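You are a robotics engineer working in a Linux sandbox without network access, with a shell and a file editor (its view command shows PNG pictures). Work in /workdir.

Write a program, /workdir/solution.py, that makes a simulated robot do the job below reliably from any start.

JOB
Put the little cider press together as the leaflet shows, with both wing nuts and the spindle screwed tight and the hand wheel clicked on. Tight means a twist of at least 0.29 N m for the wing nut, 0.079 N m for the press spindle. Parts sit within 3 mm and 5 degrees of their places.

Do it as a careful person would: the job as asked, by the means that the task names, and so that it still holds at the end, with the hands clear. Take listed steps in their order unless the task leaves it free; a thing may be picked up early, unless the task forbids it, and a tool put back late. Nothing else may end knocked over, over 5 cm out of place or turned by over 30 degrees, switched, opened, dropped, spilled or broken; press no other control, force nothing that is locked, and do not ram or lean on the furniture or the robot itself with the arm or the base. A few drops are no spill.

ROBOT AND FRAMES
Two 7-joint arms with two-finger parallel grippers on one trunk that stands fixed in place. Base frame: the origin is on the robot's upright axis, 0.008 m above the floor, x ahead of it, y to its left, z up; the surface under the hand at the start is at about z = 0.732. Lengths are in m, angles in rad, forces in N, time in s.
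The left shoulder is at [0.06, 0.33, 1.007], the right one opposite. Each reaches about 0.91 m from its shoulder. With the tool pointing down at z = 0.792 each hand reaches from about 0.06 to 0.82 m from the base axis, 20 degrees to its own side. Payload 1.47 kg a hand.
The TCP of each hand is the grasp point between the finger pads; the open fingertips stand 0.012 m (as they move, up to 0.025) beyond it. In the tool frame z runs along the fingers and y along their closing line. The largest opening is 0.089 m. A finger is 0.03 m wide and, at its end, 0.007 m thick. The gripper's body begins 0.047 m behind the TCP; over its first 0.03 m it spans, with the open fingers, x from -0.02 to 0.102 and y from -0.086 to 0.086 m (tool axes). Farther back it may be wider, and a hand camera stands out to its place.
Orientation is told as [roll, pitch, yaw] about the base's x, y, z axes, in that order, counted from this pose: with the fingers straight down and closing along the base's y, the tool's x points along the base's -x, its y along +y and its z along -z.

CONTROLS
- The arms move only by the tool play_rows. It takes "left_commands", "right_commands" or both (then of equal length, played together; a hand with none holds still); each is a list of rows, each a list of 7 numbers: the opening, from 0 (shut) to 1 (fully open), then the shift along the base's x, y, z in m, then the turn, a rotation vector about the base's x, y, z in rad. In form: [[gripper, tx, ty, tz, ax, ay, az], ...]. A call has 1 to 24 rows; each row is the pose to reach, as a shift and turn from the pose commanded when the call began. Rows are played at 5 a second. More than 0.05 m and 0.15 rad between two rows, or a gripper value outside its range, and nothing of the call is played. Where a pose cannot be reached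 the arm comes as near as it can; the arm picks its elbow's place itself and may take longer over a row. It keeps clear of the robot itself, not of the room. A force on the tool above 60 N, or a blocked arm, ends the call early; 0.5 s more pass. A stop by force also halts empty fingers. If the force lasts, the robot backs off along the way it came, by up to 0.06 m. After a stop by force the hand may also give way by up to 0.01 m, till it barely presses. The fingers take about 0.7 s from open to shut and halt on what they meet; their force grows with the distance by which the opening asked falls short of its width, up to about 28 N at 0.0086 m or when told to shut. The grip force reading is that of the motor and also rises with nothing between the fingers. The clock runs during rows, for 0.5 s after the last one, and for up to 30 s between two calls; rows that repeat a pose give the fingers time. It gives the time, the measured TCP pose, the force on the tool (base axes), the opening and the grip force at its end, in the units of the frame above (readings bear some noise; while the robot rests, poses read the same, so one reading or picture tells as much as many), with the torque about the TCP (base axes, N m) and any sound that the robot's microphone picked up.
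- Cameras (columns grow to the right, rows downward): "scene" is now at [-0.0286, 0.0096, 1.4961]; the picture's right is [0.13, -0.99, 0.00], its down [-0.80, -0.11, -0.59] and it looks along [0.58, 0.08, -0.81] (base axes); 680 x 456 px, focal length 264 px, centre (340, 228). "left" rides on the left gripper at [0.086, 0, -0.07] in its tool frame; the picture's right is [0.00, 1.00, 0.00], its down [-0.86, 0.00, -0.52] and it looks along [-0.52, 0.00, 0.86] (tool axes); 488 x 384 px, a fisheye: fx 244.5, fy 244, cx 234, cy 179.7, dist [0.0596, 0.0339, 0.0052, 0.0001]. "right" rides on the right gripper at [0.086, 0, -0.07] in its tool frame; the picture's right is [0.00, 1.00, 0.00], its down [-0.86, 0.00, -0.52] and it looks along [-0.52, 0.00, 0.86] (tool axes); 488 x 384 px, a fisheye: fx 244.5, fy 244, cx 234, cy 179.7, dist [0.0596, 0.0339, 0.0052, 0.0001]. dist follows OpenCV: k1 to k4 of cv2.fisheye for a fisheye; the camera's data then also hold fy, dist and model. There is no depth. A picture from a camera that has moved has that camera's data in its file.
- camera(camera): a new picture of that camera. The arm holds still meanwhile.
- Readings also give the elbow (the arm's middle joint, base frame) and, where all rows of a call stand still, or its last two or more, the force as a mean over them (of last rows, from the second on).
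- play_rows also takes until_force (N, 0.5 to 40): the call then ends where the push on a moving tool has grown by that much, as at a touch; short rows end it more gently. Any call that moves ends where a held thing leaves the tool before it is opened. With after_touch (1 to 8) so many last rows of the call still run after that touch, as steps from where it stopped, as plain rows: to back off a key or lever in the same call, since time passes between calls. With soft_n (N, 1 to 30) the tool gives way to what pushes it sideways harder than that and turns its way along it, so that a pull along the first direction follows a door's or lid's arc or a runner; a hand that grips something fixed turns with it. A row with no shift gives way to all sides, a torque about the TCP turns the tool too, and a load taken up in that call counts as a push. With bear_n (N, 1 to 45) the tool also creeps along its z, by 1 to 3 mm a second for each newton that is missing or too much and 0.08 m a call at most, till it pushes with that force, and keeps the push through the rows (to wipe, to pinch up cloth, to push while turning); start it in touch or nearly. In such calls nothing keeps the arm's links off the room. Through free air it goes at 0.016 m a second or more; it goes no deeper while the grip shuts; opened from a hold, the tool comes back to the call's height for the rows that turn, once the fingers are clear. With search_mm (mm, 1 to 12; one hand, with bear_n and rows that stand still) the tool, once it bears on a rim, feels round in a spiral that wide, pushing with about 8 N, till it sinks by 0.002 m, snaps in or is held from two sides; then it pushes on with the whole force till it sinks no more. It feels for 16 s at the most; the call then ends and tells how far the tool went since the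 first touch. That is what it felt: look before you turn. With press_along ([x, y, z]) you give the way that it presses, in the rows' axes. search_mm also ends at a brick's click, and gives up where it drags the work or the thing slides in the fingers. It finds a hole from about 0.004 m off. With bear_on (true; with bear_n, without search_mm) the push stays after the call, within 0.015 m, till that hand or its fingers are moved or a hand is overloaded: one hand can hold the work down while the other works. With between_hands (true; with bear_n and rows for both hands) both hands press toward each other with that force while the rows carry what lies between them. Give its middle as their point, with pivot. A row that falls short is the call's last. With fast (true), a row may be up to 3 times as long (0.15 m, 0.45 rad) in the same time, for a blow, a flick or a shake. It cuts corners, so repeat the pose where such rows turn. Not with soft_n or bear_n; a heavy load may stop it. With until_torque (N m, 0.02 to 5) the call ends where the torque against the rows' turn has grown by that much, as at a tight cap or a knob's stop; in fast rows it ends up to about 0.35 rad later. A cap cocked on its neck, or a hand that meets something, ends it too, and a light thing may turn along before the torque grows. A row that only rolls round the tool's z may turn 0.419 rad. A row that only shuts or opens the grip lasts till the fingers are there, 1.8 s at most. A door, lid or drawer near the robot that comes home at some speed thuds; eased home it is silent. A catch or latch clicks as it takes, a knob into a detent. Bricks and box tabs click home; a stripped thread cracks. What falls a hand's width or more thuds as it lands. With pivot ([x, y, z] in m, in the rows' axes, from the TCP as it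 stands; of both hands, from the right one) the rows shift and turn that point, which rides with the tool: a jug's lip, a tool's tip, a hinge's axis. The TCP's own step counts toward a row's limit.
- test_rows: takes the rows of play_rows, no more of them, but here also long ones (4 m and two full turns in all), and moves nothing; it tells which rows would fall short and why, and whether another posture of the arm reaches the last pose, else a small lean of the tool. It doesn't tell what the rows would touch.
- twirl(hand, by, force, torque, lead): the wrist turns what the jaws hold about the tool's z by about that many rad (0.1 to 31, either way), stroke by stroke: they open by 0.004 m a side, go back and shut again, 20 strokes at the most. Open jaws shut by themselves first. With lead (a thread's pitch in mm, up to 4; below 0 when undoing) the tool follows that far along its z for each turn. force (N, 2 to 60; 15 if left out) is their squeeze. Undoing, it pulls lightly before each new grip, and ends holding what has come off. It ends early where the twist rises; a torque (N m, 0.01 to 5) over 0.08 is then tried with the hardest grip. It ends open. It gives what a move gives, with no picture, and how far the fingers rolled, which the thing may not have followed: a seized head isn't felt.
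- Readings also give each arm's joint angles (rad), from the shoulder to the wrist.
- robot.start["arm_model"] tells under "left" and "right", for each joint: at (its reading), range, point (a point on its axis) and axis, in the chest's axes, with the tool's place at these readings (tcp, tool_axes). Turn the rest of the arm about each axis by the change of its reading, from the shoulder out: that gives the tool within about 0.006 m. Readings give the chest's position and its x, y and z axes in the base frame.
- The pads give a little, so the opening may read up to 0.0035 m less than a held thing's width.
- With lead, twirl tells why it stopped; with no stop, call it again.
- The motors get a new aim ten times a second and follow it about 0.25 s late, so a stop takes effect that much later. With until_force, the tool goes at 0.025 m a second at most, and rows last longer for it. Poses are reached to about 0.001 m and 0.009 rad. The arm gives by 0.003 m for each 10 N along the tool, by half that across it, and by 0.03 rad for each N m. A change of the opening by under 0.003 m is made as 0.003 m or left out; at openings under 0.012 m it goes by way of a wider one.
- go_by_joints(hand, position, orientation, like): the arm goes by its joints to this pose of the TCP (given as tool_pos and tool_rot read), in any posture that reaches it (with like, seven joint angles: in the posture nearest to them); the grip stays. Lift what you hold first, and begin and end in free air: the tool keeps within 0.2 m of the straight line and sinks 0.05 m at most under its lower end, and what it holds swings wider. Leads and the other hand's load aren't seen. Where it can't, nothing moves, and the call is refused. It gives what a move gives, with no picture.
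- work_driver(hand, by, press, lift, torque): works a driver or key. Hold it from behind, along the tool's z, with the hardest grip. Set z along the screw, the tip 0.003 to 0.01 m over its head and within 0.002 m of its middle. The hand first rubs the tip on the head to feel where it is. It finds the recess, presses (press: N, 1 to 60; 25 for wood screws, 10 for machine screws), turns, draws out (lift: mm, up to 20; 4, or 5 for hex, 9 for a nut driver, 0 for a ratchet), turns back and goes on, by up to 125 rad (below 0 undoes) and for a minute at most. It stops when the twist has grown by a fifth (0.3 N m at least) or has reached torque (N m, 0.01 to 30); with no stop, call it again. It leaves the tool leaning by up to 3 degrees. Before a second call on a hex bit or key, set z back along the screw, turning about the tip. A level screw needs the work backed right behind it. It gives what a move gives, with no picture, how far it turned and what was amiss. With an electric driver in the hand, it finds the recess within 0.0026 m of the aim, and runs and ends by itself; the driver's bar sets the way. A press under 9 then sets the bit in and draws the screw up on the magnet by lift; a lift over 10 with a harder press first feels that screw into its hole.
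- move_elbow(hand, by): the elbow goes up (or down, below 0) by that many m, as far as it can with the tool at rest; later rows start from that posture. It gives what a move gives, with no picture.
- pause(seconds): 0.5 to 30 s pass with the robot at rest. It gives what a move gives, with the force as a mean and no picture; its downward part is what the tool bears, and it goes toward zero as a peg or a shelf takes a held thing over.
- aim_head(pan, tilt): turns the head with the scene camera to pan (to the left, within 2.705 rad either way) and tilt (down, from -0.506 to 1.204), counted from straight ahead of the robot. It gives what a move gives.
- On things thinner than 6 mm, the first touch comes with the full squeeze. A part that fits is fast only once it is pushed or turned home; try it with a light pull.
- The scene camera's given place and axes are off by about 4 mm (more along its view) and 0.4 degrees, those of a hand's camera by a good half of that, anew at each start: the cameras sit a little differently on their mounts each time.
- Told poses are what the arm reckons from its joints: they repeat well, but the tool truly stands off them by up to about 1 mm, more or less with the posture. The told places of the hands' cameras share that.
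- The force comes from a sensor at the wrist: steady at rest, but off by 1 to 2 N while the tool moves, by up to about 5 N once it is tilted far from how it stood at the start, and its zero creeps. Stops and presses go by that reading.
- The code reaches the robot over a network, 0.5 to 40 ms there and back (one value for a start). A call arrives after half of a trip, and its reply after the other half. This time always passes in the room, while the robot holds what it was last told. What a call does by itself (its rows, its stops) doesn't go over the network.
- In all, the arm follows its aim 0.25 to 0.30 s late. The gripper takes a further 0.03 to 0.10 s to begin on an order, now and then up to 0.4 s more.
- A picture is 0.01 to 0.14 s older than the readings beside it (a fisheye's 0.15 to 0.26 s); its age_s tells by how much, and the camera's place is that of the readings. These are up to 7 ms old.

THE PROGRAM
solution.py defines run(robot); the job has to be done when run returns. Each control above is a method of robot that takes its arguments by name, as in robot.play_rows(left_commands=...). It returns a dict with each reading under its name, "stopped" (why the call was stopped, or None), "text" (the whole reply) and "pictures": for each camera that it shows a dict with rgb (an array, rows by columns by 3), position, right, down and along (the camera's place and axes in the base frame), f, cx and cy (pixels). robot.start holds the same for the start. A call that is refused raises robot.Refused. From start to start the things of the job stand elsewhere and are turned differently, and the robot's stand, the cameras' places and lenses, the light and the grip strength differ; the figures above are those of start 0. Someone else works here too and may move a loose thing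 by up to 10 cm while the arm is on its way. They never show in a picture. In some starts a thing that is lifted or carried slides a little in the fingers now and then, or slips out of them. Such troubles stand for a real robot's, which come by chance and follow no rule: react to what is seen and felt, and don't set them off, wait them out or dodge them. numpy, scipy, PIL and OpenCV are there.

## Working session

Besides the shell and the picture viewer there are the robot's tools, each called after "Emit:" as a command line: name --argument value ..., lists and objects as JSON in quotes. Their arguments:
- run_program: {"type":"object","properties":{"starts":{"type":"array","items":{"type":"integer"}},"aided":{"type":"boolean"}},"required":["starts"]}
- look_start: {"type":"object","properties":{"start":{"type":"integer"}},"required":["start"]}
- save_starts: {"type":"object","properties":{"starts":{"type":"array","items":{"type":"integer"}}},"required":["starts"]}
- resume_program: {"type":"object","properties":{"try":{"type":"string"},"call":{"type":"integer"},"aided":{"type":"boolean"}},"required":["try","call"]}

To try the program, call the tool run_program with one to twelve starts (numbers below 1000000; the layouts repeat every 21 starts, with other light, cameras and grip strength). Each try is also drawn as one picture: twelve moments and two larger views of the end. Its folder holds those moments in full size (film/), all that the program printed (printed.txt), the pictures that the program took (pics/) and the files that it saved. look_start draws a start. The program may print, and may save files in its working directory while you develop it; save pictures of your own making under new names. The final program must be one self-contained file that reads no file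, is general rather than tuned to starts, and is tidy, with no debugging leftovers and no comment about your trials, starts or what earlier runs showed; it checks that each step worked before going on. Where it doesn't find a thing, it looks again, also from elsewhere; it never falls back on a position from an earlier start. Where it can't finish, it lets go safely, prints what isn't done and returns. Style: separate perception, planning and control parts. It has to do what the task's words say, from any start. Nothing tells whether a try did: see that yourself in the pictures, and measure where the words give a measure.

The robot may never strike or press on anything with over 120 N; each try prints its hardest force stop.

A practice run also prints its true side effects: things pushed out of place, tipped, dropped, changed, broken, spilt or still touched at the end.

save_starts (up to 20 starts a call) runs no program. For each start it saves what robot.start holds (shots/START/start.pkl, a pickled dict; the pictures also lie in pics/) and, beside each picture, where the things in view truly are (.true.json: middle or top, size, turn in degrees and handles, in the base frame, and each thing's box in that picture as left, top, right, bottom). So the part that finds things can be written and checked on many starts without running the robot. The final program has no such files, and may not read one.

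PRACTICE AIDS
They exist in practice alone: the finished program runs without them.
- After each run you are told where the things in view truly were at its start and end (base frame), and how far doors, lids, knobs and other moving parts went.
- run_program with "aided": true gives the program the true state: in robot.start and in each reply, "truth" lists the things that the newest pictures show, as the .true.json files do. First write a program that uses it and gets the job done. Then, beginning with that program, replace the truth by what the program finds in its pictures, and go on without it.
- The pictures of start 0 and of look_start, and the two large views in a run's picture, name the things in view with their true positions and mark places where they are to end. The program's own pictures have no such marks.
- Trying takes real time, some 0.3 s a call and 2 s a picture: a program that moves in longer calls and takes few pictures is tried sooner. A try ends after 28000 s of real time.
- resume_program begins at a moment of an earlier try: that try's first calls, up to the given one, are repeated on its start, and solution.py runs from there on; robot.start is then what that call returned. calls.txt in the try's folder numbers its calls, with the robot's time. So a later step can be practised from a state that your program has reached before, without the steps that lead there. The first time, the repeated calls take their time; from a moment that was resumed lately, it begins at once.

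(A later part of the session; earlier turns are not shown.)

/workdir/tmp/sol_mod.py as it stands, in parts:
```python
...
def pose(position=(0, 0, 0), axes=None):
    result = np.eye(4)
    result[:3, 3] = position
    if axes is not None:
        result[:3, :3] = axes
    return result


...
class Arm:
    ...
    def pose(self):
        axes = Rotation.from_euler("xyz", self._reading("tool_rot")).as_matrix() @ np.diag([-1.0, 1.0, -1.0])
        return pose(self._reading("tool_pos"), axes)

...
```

Emit:
run_program --starts '[49,39,50,52]' --aided true

```text
start 49: the program ran to its end; ended at 1826 s after 886 calls; force stops 0; side effects: none; picture: runs/036_start49/film.png
truly, at the start (base frame, m): press pan middle [0.601, 0.14, 0.848], turned -87.0 degrees; oak stave middle [0.68, 0.531, 0.802], turned -96.0 degrees; oak stave middle [0.735, 0.525, 0.802], turned -96.0 degrees; oak stave middle [0.675, 0.489, 0.802], turned -96.0 degrees; oak stave middle [0.731, 0.483, 0.802], turned -96.0 degrees; oak stave middle [0.67, 0.448, 0.802], turned -96.0 degrees; oak stave middle [0.726, 0.442, 0.802], turned -96.0 degrees; oak stave middle [0.666, 0.406, 0.802], turned -96.0 degrees; oak stave middle [0.721, 0.4, 0.802], turned -96.0 degrees; oak stave middle [0.661, 0.364, 0.802], turned -96.0 degrees; oak stave middle [0.717, 0.358, 0.802], turned -96.0 degrees; oak stave middle [0.656, 0.323, 0.802], turned -96.0 degrees; oak stave middle [0.712, 0.316, 0.802], turned -96.0 degrees; drain plate middle [0.522, 0.624, 0.752], turned -9.0 degrees; basket hoop middle [0.497, 0.401, 0.752], turned -55.0 degrees; press ram middle [0.634, -0.059, 0.801], turned -92.0 degrees
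truly, at the end (base frame, m): press pan middle [0.444, 0.069, 0.848], turned -112.0 degrees; oak stave middle [0.68, 0.531, 0.802], turned -96.0 degrees; oak stave middle [0.735, 0.525, 0.802], turned -96.0 degrees; oak stave middle [0.675, 0.489, 0.802], turned -96.0 degrees; oak stave middle [0.731, 0.483, 0.802], turned -96.0 degrees; oak stave middle [0.67, 0.448, 0.802], turned -96.0 degrees; oak stave middle [0.726, 0.442, 0.802], turned -96.0 degrees; oak stave middle [0.666, 0.406, 0.802], turned -96.0 degrees; oak stave middle [0.721, 0.4, 0.802], turned -96.0 degrees; oak stave middle [0.661, 0.364, 0.802], turned -96.0 degrees; oak stave middle [0.717, 0.358, 0.802], turned -96.0 degrees; oak stave middle [0.656, 0.323, 0.802], turned -96.0 degrees; oak stave middle [0.712, 0.316, 0.802], turned -96.0 degrees; drain plate middle [0.522, 0.624, 0.752], turned -9.0 degrees; basket hoop middle [0.497, 0.401, 0.752], turned -55.0 degrees; press ram middle [0.634, -0.059, 0.801], turned -92.0 degrees
.8 -0.  24.1] d [-0.5 -0.  -1.3] [ 0.  -0.8  0. ]
   #882 lower 4N left 1.1 dxy [ 0.2 -0.4] F [-0.8  0.5 -0.2]
   #884 set down at [454.5  64.8 939.3]
FINAL [] 0 plate [-543.8 -147.1   10. ] 0 hoop [-327.7  -86.7   10. ] 0 ram [ 47.5 212.6  59. ] 0
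..........................................................................................................................................................................................................................................................................................................................................................................................................................................................................................................................................................................................................................................................................................................................................................................................................................................................................................................................................................................................................................................................................................................................................................................................................................................................................................................................................................................................................................................................................................................................................................................................................................................................................................................................................................................................................................................................................................................................................................................................................................................................................................................................................................................................................................................................................................................................................

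start 39: the program ran to its end; ended at 2137 s after 1004 calls; force stops 0; side effects: none; picture: runs/036_start39/film.png
truly, at the start (base frame, m): press pan middle [0.621, 0.151, 0.844], turned -81.0 degrees; oak stave middle [0.635, 0.586, 0.798], turned -77.0 degrees; oak stave middle [0.69, 0.599, 0.798], turned -77.0 degrees; oak stave middle [0.645, 0.545, 0.798], turned -77.0 degrees; oak stave middle [0.699, 0.558, 0.798], turned -77.0 degrees; oak stave middle [0.654, 0.504, 0.798], turned -77.0 degrees; oak stave middle [0.709, 0.517, 0.798], turned -77.0 degrees; oak stave middle [0.663, 0.463, 0.798], turned -77.0 degrees; oak stave middle [0.718, 0.476, 0.798], turned -77.0 degrees; oak stave middle [0.673, 0.422, 0.798], turned -77.0 degrees; oak stave middle [0.727, 0.435, 0.798], turned -77.0 degrees; oak stave middle [0.682, 0.381, 0.798], turned -77.0 degrees; oak stave middle [0.737, 0.394, 0.798], turned -77.0 degrees; drain plate middle [0.437, 0.594, 0.748], turned 107.0 degrees; basket hoop middle [0.527, 0.407, 0.748], turned -70.0 degrees; press ram middle [0.777, -0.037, 0.797], turned -71.0 degrees
truly, at the end (base frame, m): press pan middle [0.44, 0.089, 0.844], turned -80.0 degrees; oak stave middle [0.635, 0.586, 0.798], turned -77.0 degrees; oak stave middle [0.69, 0.599, 0.798], turned -77.0 degrees; oak stave middle [0.645, 0.545, 0.798], turned -77.0 degrees; oak stave middle [0.699, 0.558, 0.798], turned -77.0 degrees; oak stave middle [0.654, 0.504, 0.798], turned -77.0 degrees; oak stave middle [0.709, 0.517, 0.798], turned -77.0 degrees; oak stave middle [0.663, 0.463, 0.798], turned -77.0 degrees; oak stave middle [0.718, 0.476, 0.798], turned -77.0 degrees; oak stave middle [0.673, 0.422, 0.798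], turned -77.0 degrees; oak stave middle [0.727, 0.435, 0.798], turned -77.0 degrees; oak stave middle [0.682, 0.381, 0.798], turned -77.0 degrees; oak stave middle [0.737, 0.394, 0.798], turned -77.0 degrees; drain plate middle [0.437, 0.594, 0.748], turned 107.0 degrees; basket hoop middle [0.527, 0.407, 0.748], turned -70.0 degrees; press ram middle [0.786, -0.032, 0.797], turned -68.0 degrees
] [ 0.2 -0.   0. ]
== #997 clicking the wheel on t=2120 real=1700
   #999 lower 3N left -0.4 dxy [0.7 0.3] F [-0.3  0.5  0.6]
   #1001 r ! heard: snap
FINAL [] 0 plate [-497.8   73.2   10. ] 0 hoop [-298.1  129.4   10. ] 0 ram [179.2 308.2  59. ] 0
......................................................................................................................................................................................................................................................................................................................................................................................................................................................................................................................................................................................................................................................................................................................................................................................................................................................................................................................................................................................................................................................................................................................................................................................................................................................................................................................................................................................................................................................................................................................................................................................................................................................................................................................................................................................................................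....................................................................................................................................................................................................................................................................................................................................................................................................................................................................................................................

start 50: the program ran to its end; ended at 1722 s after 809 calls; force stops 0; side effects: none; picture: runs/036_start50/film.png
truly, at the start (base frame, m): press pan middle [0.509, -0.037, 0.851], turned 86.0 degrees; oak stave middle [0.706, 0.342, 0.805], turned -97.0 degrees; oak stave middle [0.761, 0.336, 0.805], turned -97.0 degrees; oak stave middle [0.701, 0.301, 0.805], turned -97.0 degrees; oak stave middle [0.756, 0.294, 0.805], turned -97.0 degrees; oak stave middle [0.696, 0.259, 0.805], turned -97.0 degrees; oak stave middle [0.752, 0.252, 0.805], turned -97.0 degrees; oak stave middle [0.691, 0.217, 0.805], turned -97.0 degrees; oak stave middle [0.747, 0.211, 0.805], turned -97.0 degrees; oak stave middle [0.686, 0.175, 0.805], turned -97.0 degrees; oak stave middle [0.742, 0.169, 0.805], turned -97.0 degrees; oak stave middle [0.682, 0.134, 0.805], turned -97.0 degrees; oak stave middle [0.737, 0.127, 0.805], turned -97.0 degrees; drain plate middle [0.435, 0.396, 0.755], turned -81.0 degrees; basket hoop middle [0.526, 0.204, 0.755], turned -92.0 degrees; press ram middle [0.609, -0.243, 0.804], turned -93.0 degrees
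truly, at the end (base frame, m): press pan middle [0.507, -0.036, 0.851], turned 86.0 degrees; oak stave middle [0.706, 0.342, 0.805], turned -97.0 degrees; oak stave middle [0.761, 0.336, 0.805], turned -97.0 degrees; oak stave middle [0.701, 0.301, 0.805], turned -97.0 degrees; oak stave middle [0.756, 0.294, 0.805], turned -97.0 degrees; oak stave middle [0.696, 0.259, 0.805], turned -97.0 degrees; oak stave middle [0.752, 0.252, 0.805], turned -97.0 degrees; oak stave middle [0.691, 0.217, 0.805], turned -97.0 degrees; oak stave middle [0.747, 0.211, 0.805], turned -97.0 degrees; oak stave middle [0.686, 0.175, 0.805], turned -97.0 degrees; oak stave middle [0.742, 0.169, 0.805], turned -97.0 degrees; oak stave middle [0.682, 0.134, 0.805], turned -97.0 degrees; oak stave middle [0.737, 0.127, 0.805], turned -97.0 degrees; drain plate middle [0.435, 0.396, 0.755], turned -81.0 degrees; basket hoop middle [0.526, 0.204, 0.755], turned -92.0 degrees; press ram middle [0.61, -0.243, 0.804], turned -93.0 degrees
 -0.2  0.7] [0.5 0.  0. ]
== #800 clicking the wheel on t=1703 real=1364
   #802 lower 3N left -0.5 dxy [0.2 0.3] F [0.  0.1 0.2]
   #805 r ! heard: snap
FINAL [] 0 plate [425.9  90.5  10. ] 0 hoop [240.7 -13.7  10. ] 0 ram [-199.3 -128.7   59. ] 0
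..........................................................................................................................................................................................................................................................................................................................................................................................................................................................................................................................................................................................................................................................................................................................................................................................................................................................................................................................................................................................................................................................................................................................................................................................................................................................................................................................................................................................................................................................................................................................................................................................................................................................................................................................................................................................................................................................................................................................................................................................................................................................................................................................................................................................................................................................................................................................................

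start 52: the program ran to its end; ended at 917 s after 441 calls; force stops 0; side effects: none; picture: runs/036_start52/film.png
truly, at the start (base frame, m): press pan middle [0.585, 0.089, 0.842], turned -93.0 degrees; oak stave middle [0.673, 0.478, 0.796], turned -93.0 degrees; oak stave middle [0.729, 0.475, 0.796], turned -93.0 degrees; oak stave middle [0.671, 0.436, 0.796], turned -93.0 degrees; oak stave middle [0.727, 0.433, 0.796], turned -93.0 degrees; oak stave middle [0.669, 0.394, 0.796], turned -93.0 degrees; oak stave middle [0.725, 0.391, 0.796], turned -93.0 degrees; oak stave middle [0.667, 0.352, 0.796], turned -93.0 degrees; oak stave middle [0.723, 0.349, 0.796], turned -93.0 degrees; oak stave middle [0.665, 0.31, 0.796], turned -93.0 degrees; oak stave middle [0.721, 0.307, 0.796], turned -93.0 degrees; oak stave middle [0.663, 0.268, 0.796], turned -93.0 degrees; oak stave middle [0.719, 0.265, 0.796], turned -93.0 degrees; drain plate middle [0.544, 0.519, 0.746], turned 159.0 degrees; basket hoop middle [0.532, 0.324, 0.746], turned -90.0 degrees; press ram middle [0.378, -0.192, 0.795], turned 63.0 degrees
truly, at the end (base frame, m): press pan middle [0.497, 0.017, 0.842], turned -89.0 degrees; oak stave middle [0.673, 0.478, 0.796], turned -93.0 degrees; oak stave middle [0.729, 0.475, 0.796], turned -93.0 degrees; oak stave middle [0.671, 0.436, 0.796], turned -93.0 degrees; oak stave middle [0.727, 0.433, 0.796], turned -93.0 degrees; oak stave middle [0.669, 0.394, 0.796], turned -93.0 degrees; oak stave middle [0.725, 0.391, 0.796], turned -93.0 degrees; oak stave middle [0.667, 0.352, 0.796], turned -93.0 degrees; oak stave middle [0.723, 0.349, 0.796], turned -93.0 degrees; oak stave middle [0.665, 0.31, 0.796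], turned -93.0 degrees; oak stave middle [0.721, 0.307, 0.796], turned -93.0 degrees; oak stave middle [0.663, 0.268, 0.796], turned -93.0 degrees; oak stave middle [0.719, 0.265, 0.796], turned -93.0 degrees; drain plate middle [0.544, 0.519, 0.746], turned 159.0 degrees; basket hoop middle [0.532, 0.324, 0.746], turned -90.0 degrees; press ram middle [0.378, -0.192, 0.795], turned 63.0 degrees
the held thing left the tool; the commanded pose is now the measured one
Trouble: the beam has slipped out of the fingers.
FAILED mounting the beam
FINAL [] 0 plate [-501.1   44.3   10. ] 0 hoop [-306.3   28.9   10. ] 0 ram [ 206.9 -134.1   59. ] 0
.......................................................................................................................................................................................................................................................................................................................................................................................................................................................................................................................................................................................................................................................................................................................................................................................................................................................................................................................................................................................................................................................................................................................................................................................................................................................................................................................................................................................................................................................................................................................................................................................................................................................................................................................................................................................................................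...................................................................................................................................................................................................................................................................................................................................................................................................................................................................................................................
```

```bash
cd /workdir && cat > tmp/s.sh <<'EOF'
#!/bin/bash
# compact story of a run: s.sh RUN [from-call] [to-call]
awk -v a=${2:-0} -v b=${3:-99999} '/^==/{n=substr($2,2)+0} n>=a && n<=b' /workdir/runs/$1/printed.txt | grep "^==\|Trouble\|DROP\|hunt\|set down\|twists\|shut\|FAILED\|fit_closely\| ! " | sed -E 's/ t=[0-9]+ real=.*//; s/ +/ /g; s/\. / /g; s/\.\]/]/g; s/\[ /[/g; s/ d \[.*//; s/ F \[.*\]//; s/fit_closely [a-z]+ (v[0-9]+[lr])( v[0-9]+[lr])*/close \1/; s/ n [0-9]+ at//; s/the commanded pose.*//; s/(S-?[0-9] )+/S.. /g; s/(hunt) [a-z]+/\1/' | awk '/^==/{printf "\n%s", $0; next} {printf ";%s", $0} END{print ""}'
EOF
chmod +x tmp/s.sh; for s in 49 52; do tmp/s.sh 036_start$s; done
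```

```text
== #0 looking the table over
== #19 drawing the pan near
== #59 mounting the beam; close v0065r sup 0.67 [432.2 -207.7 741.9]; #77 shut 30.0 tilt 0; #80 r ! heard: thud; DROP 0.07 at [433.1 -172 985.5];Trouble: the beam has slipped out of the fingers.
== #81 mounting the beam; hunt v0084r 0.79 [430 -205 750] t2 0.40 [386 -111 749] t2 0.34 [475 -298 749] t1; hunt v0093r 0.72 [430 -204 750] t1; close v0093r sup 0.56 [430.2 -204.6 742.3]; #110 shut 30.0 tilt 1
== #125 mounting the nut; close v0129r sup 0.64 [793.3 -207 750.8]; #140 shut 43.2 tilt 34; #143 r ! heard: thud; DROP 0.34 at [658.7 -238.7 881.8];Trouble: the nut has slipped out of the fingers.
== #144 mounting the nut; hunt v0150r 0.57 [642 -208 757] t95 0.18 [665 -188 756] t86 0.08 [758 -86 759] t53; hunt v0159r 0.56 [643 -209 761] t87; close v0159r sup 0.44 [633.4 -201.6 759.9]; #177 shut 18.4 tilt 0; #186 set down at [480 -300 750.1]; close v0192r sup 0.64 [473.2 -291.9 749.4]; #203 shut 44.8 tilt 0; #210 r ! stopped in row 7 (right hand): the held thing left the tool; ;Trouble: the nut has slipped out of the fingers.
== #211 mounting the nut; #215 r ! heard: thud; hunt v0216r 0.32 [658 -222 762] t48 0.00 [301 -187 756] t39 0.00 [281 -195 756] t67; hunt v0225r 0.53 [653 -227 758] t87; close v0225r sup 0.48 [641.3 -225.9 760 ]; hunt v0234r 0.00 [567 143 753] t0 0.00 [353 -41 753] t0 0.00 [516 61 779] t122; #254 shut 16.0 tilt 17; #263 set down at [480 -300 750.1]; close v0267r sup 0.62 [475.5 -294.2 750.4]; #280 shut 44.8 tilt 0; #286 r ! heard: thud; #286 r ! stopped in row 1 (right hand): the held thing left the tool; ;Trouble: the nut has slipped out of the fingers.
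== #287 mounting the nut; hunt v0293r 0.33 [367 -0 783] t71 0.30 [367 0 786] t75 0.23 [357 3 783] t159; hunt v0303r 0.59 [367 -0 780] t80; close v0303r sup 0.54 [360.5 -10.2 778.9]; #325 shut 17.2 tilt 34; #337 set down at [510 270 749.9]; close v0345l sup 0.17 [512.7 270.7 742.2]; hunt v0351l 0.37 [521 273 754] t2 0.00 [585 352 749] t122 0.00 [389 338 749] t122; hunt v0360l 0.54 [521 273 755] t5; close v0360l sup 0.57 [521.7 273 741.2];Trouble: the nut is not where it was.
== #374 mounting the nut; hunt v0377l 0.24 [518 222 752] t32 0.00 [659 382 860] t90 0.00 [479 287 750] t90; hunt v0386l 0.41 [518 221 755] t5; close v0386l sup 0.54 [518.4 220.1 741 ]; hunt v0396l 0.42 [517 220 752] t3 0.00 [634 373 779] t122 0.00 [523 367 753] t0; hunt v0403l 0.31 [519 220 751] t7 0.12 [513 242 755] t21 0.00 [341 129 781] t0; hunt v0415l 0.18 [517 222 749] t85 0.00 [539 63 783] t16 0.00 [529 143 805] t105; hunt v0424l 0.00 [685 695 753] t0 0.00 [471 511 753] t0 0.00 [634 613 749] t122; hunt v0430l 0.00 [905 455 753] t0 0.00 [691 271 753] t0 0.00 [854 373 1876] t122; #445 shut 46.0 tilt 0
== #465 screwing the nut tight; #520 l ! stopped in row 2 (left hand): the held thing left the tool; ; twists S.. S30 0 49 36 40 29 21 34 25 43 37 tilt 0.2
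== #537 mounting the nut; close v0542r sup 0.67 [773.4 -83 751.4]; #553 shut 46.0 tilt 25
== #570 screwing the nut tight; twists S.. -2 19 25 26 31 28 30 39 40 38 42 29 35 33 38 tilt 0.3
== #651 mounting the spindle; close v0655r sup 0.17 [632.9 -259.4 774.7]; hunt v0661r 0.57 [623 -257 768] t95 0.21 [550 -452 760] t59 0.19 [623 -238 770] t87; hunt v0672r 0.63 [624 -256 766] t94; close v0672r sup 0.39 [624.7 -257.1 766.3]; #684 shut 28.4 tilt 0; #688 r ! heard: thud; DROP 0.79 at [483.6 -0.3 1001.3];Trouble: the spindle has slipped out of the fingers.
== #689 mounting the spindle; hunt v0694r 0.63 [460 -46 787] t109 0.31 [317 130 770] t47 0.27 [326 116 790] t60; hunt v0702r 0.58 [460 -45 788] t102; close v0702r sup 0.48 [460.5 -45.7 789.8]; #723 shut 52.0 tilt 43; #733 set down at [420 -330 755.4]; close v0737r sup 0.35 [418.7 -325.8 755.8]; #748 shut 28.4 tilt 0;Trouble: the spindle does not sit in its place.
== #766 mounting the spindle; close v0769l sup 0.59 [454.6 63.9 940.2]; #782 shut 28.8 tilt 0;Trouble: the spindle does not go in.; #810 set down at [455 64.1 940.3]
== #810 mounting the spindle; close v0813l sup 0.65 [454.6 64.3 938.9]; #820 shut 28.8 tilt 9;Trouble: the spindle does not go in.; #846 set down at [454.4 64.5 938.7]
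== #846 mounting the spindle; close v0849l sup 0.67 [454.2 64.7 939.9]; #856 shut 28.8 tilt 0;Trouble: the spindle does not go in.;FAILED mounting the spindle; #884 set down at [454.5 64.8 939.3]

== #0 looking the table over
== #20 drawing the pan near; close v0027r sup 0.35 [405.8 -6.9 750.1]; #48 shut 29.1 tilt 9; #56 set down at [450 -330 749.5]
== #97 mounting the beam; close v0103r sup 0.71 [650 -375.2 736.6]; #116 shut 29.9 tilt 0; #119 r ! heard: thud, thud; DROP 0.70 at [544.2 -80.1 979.8];Trouble: the beam has slipped out of the fingers.
== #120 mounting the beam; hunt v0123r 0.54 [627 -112 776] t84 0.43 [599 -103 788] t81 0.39 [661 -127 760] t101; hunt v0131r 0.63 [626 -108 779] t102; close v0131r sup 0.57 [630.4 -100.7 781.6]; #143 shut 17.9 tilt 8; #153 set down at [450 -420 779.3]; close v0156r sup 0.40 [447.1 -413.9 775.6]; #168 shut 17.9 tilt 9; #176 set down at [480 -420 779.5]; close v0179r sup 0.45 [481.9 -419.8 763.4]; #192 shut 17.9 tilt 9; #200 set down at [450 -420 764.7]; close v0203r sup 0.54 [452.1 -418.4 750.2]; #212 shut 17.9 tilt 9; #220 set down at [690 -420 751.1];Trouble: the beam cannot be brought to its place.
== #221 mounting the beam; close v0224r sup 0.67 [689.3 -419.4 751 ]; #233 shut 17.9 tilt 0; #241 set down at [630 -420 752.1]; close v0244r sup 0.67 [629.8 -420.2 751.8]; #253 shut 17.9 tilt 0; #261 set down at [690 -390 752.5]; close v0264r sup 0.65 [691 -390.2 751.5]; #273 shut 17.9 tilt 0; #281 set down at [660 -420 752.1]; close v0284r sup 0.66 [660.6 -420.6 751.5]; #293 shut 17.9 tilt 0; #301 set down at [630 -420 752.4];Trouble: the beam cannot be brought to its place.
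== #302 mounting the beam; close v0305r sup 0.65 [631.1 -420.6 750.9]; #314 shut 17.9 tilt 0; #323 set down at [690 -390 750.7]; close v0326r sup 0.65 [690.3 -390.3 751.8]; #335 shut 17.9 tilt 0; #343 set down at [690 -420 752.5]; close v0346r sup 0.68 [690.5 -419.8 751.2]; #355 shut 17.9 tilt 0; #363 set down at [690 -420 752.4]; close v0366r sup 0.68 [690.9 -420 751 ]; #376 shut 17.9 tilt 0; #384 set down at [660 -420 751.9];Trouble: the beam cannot be brought to its place.
== #385 mounting the beam; close v0388r sup 0.66 [660.4 -419.9 752 ]; #397 shut 17.9 tilt 0; #405 set down at [630 -420 752.8]; close v0408r sup 0.66 [630.4 -420.5 751.7]; #417 shut 17.9 tilt 0; #425 set down at [690 -420 752.3]; close v0428r sup 0.68 [691.6 -419.7 751.3]; #437 shut 17.9 tilt 0; #438 r ! stopped in row 3 (right hand): the held thing left the tool; ;Trouble: the beam has slipped out of the fingers.;FAILED mounting the beam
```

```bash
cd /workdir && wc -l src/*.py && ls runs | tail -20
```

```text
   148 src/10_geometry.py
   149 src/20_shapes.py
   141 src/30_models.py
   122 src/35_kinds.py
    84 src/40_view.py
    90 src/45_fit.py
   219 src/50_search.py
   140 src/52_hunt.py
    91 src/60_kinematics.py
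   129 src/62_routes.py
   105 src/64_layout.py
   317 src/66_grasps.py
   124 src/70_control.py
   298 src/72_hand.py
   115 src/78_lookout.py
   215 src/80_job.py
  2487 total
032_start54
033_start40
034_start35
034_start37
034_start40
034_start42
034_start43
034_start45
035_start39
035_start46
035_start47
035_start48
035_start49
035_start50
035_start51
035_start52
036_start39
036_start49
036_start50
036_start52
```

```bash
cd /workdir && cat src/80_job.py
```

```text
# ======================================================================================
# The job
# ======================================================================================

class Job(Crew):
    """The steps of the leaflet."""

    def __init__(self, robot):
        super().__init__(robot)
        self.unconfirmed = None
        self.drags = 0

    def draw_pan_near(self):
        """Draws the pan to where both arms reach all of it, clearing its track first."""
        layout = self.layout
        place, track, blockers = plan_pan_place(layout, [hand.kinematics.shoulder for hand in self.hands.values()])
        for thing in blockers:
            self.lay_aside(thing, [track])
        plans = {side: plan_drag(layout, hand.kinematics, place) for side, hand in self.hands.items()}
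        side = max(plans, key=lambda side: plans[side][0])
        if norm(place - layout.pan) > 0 and plans[side][0] > -9 and self.drags < 3:
            self.drags += 1
            self.hand(side).drag_pan(*plans[side][1:], place)
        self.gauge()

    def plan(self, thing, options, places_for, depth):
        """A hand and its plan to bring the thing with one of the grasps to one of the places for its side, or None."""
        for side in self.sides_for(thing.position):
            plan = plan_transfer(self.layout, self.hands[side].kinematics, thing, options, places_for(side), depth)
            if plan:
                return self.hand(side), plan
        return None, None

    def relocate(self, thing, keep_clear):
        """Lays the thing onto a free place, the right way up if it can; tells whether a hand could take it."""
        self.locate(thing)
        for options, rest in ways_to_move(thing):
            places_for = functools.partial(spare_places, self.layout, thing, rest, keep_clear)
            hand, plan = self.plan(thing, options, places_for, 0.01)
            if plan:
                hand.pick(thing, plan.grasp)
                hand.set_down(plan.place)
                return True
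        return False

    def lay_aside(self, thing, keep_clear=()):
        """Lays the thing onto a free place; neighbours that keep the fingers from it go first."""
        if not self.relocate(thing, keep_clear) and not any(
                self.relocate(other, keep_clear) and self.relocate(thing, keep_clear)
                for other in neighbours(self.layout, thing)):
            raise Surprise(f"the {thing.name} cannot be taken")

    def part_for(self, seat):
        """The part that is meant for the seat: the nearest of its kind when the seat's turn comes."""
        shoulders = [hand.kinematics.shoulder for hand in self.hands.values()]
        thing = min(self.layout.named(seat.name), key=lambda thing: (
            thing.seat is not seat, min(norm(thing.position - shoulder) for shoulder in shoulders)))
        thing.seat = seat
        return thing

    def fetch(self, thing):
        """Takes the part; returns the hand and the pose on the pan to which it can bring the part."""
        layout, seat = self.layout, thing.seat
        for _ in range(4):
            self.locate(thing)
            hand, plan = self.plan(thing, grasps(thing), lambda side: [layout.pan @ place for place in seat.places], seat.depth)
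            if plan:
                place = inverse(layout.pan) @ plan.place
                hand.pick(thing, plan.grasp)
                return hand, place
            self.lay_aside(thing)
        raise Trouble(f"the {thing.name} cannot be brought to its place")

    def mount(self, seat):
        """Sets a part into its seat and sees that it sits there."""
        layout, thing = self.layout, self.part_for(seat)
        if thing is not self.unconfirmed:
            if layout.leaning_staves() and norm(thing.middle[:2] - layout.pan[:2, 3]) < 0.03:
                self.lay_aside(thing)
                self.right_staves()
            hand, place = self.fetch(thing)
            for listener in self.hands.values():
                listener.sounds = ""
            hand.insert(seat, place)
            self.unconfirmed = hand.release()
        self.confirm(thing)

    def confirm(self, thing):
        """Looks whether the part that was just let go sits in its seat, and how the staves stand."""
        layout, seat = self.layout, thing.seat
        views = self.working.look_at(thing.middle, 0.2, 2)
        layout.follow_pan(views, (thing.shape, thing.frame))
        self.unconfirmed = None
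        home = flat((layout.pan @ seat.frame)[:3, 3], heading(thing.frame[:3, 0]))
        fit = layout.fit_in_seat(views, thing, home, thing.frame)
        if not is_seated(fit, home, seat):
            thing.frame, thing.lost = fit.frame, fit.support < 0.3
            layout.follow_staves(views)
            raise Trouble(f"the {thing.name} does not sit in its place")
        layout.note_mounted(thing, fit.frame)
        if thing.name in BASKET:
            layout.follow_staves(views)

    def right_staves(self):
        """Stands up the staves that lean in their slots, as far as the fingers get at them."""
        layout = self.layout
        for _ in range(3):
            plans = [(side, plan_righting(layout, hand.kinematics, stave), stave)
                     for side, hand in self.hands.items() for stave in layout.leaning_staves()]
            righted = []
            for side, grasp, stave in plans:
                if grasp and stave not in righted:
                    self.hand(side).enclose(grasp)
                    stave.frame = stave.seat.frame
                    righted.append(stave)
            if not righted:
                return
            views = self.working.look_at(carry(layout.pan, righted[-1].middle), 0.22, 3)
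            layout.follow_pan(views)
            layout.follow_staves(views)

    def screw_tight(self):
        """Screws the part that was mounted last down onto the beam."""
        layout, part = self.layout, self.layout.mounted[-1]
        thread, foot = THREADS[part.name], shift(*part.seat.frame[:2, 3], BEAM_TOP)

        def turning(hand):
            return plan_turning(hand.kinematics, layout.pan @ foot @ turn(Z, heading(part.frame[:3, 0])), thread)

        if part is not self.unconfirmed:
            hand = max(self.hands.values(), key=lambda hand: turning(hand)[1] + 0.15 * (hand is self.working))
            self.hand(hand.side).travel(raised(turning(hand)[0], HOVER + 0.005), thread.opening)
            layout.follow_screw([hand.look()], part, foot)
            tool = turning(hand)[0]
            hand.travel(raised(tool, HOVER))
            hand.screw_tight(part, tool)
            self.unconfirmed = part
        layout.follow_screw(self.working.look_at((layout.pan @ foot)[:3, 3], 0.18, 2), part, foot)
        self.unconfirmed = None
        if part.position[2] > BEAM_TOP + 2.5 * MM:
            raise Trouble(f"the {part.name} is tight but not down on the beam")
        part.frame = foot @ turn(Z, heading(part.frame[:3, 0]))

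    def click_wheel_on(self):
        """Presses the wheel home, unless it has clicked as it was set on."""
        layout, wheel = self.layout, self.layout.mounted[-1]
        if not any(hand.has_clicked() for hand in self.hands.values()):
            hand = self.hand("right")
            hand.press_on(carry(layout.pan @ wheel.frame, Z * WHEEL_HUB), (15, 25, 35, 45, 45))
            if not hand.has_clicked():
                raise Trouble("the wheel does not click on")

    def steps(self):
        yield "looking the table over", self.survey
        yield "drawing the pan near", self.draw_pan_near
        for seat in SEATS:
            yield f"mounting the {seat.name}", functools.partial(self.mount, seat)
            if seat.name in BASKET:
                yield "standing the staves upright", self.right_staves
            if seat.name in THREADS:
                yield f"screwing the {seat.name} tight", self.screw_tight
        yield "clicking the wheel on", self.click_wheel_on

    def put_back(self, hand):
        """Lays the hand's load onto a free place or, if it gets to none, back where it was taken."""
        load, layout = hand.load, self.layout
        places = spare_places(layout, load, load.kind.rest, (), hand.side) + [hand.taken_from]
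        tools = [place @ inverse(load.frame) for place in places]
        scores = rate_places(layout.relief(), hand.kinematics, tools, [hand.grasp.release] * len(tools), 0.01)
        for best in np.argsort(-scores[:-1]):
            if scores[best] > -9 and hand.can_reach(raised(tools[best], 0.02)):
                return hand.set_down(places[best])
        return hand.set_down(places[-1])

    def recover(self, trouble):
        """Empties the hands and, after a surprise, looks again at everything."""
        for hand in self.hands.values():
            if lowest(hand.pose, hand.points()) < self.layout.table + 0.25:
                hand.rise(HOVER)
            if hand.load is not None:
                self.put_back(hand)
        if isinstance(trouble, Surprise) and self.layout.things:
            self.take_stock()

    def persist(self, step, attempts=10):
        """Does a step, trying again after a trouble; tells whether it is done."""
        trouble = None
        for _ in range(attempts):
            try:
                if trouble is not None:
                    self.recover(trouble)
                step()
                return True
            except Trouble as new_trouble:
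                print(f"Trouble: {new_trouble}.")
                trouble = new_trouble
        return False

    def withdraw(self):
        self.recover(None)
        for hand in self.hands.values():
            hand.park()


def run(robot):
    job = Job(robot)
    steps = list(job.steps())
    while steps and job.persist(steps[0][1]):
        steps.pop(0)
    if not job.persist(job.withdraw):
        print("The hands could not be withdrawn.")
    if steps:
        print("Not done: " + "; ".join(dict.fromkeys(label for label, _ in steps)) + ".")
    else:
        print("The cider press is put together.")
```

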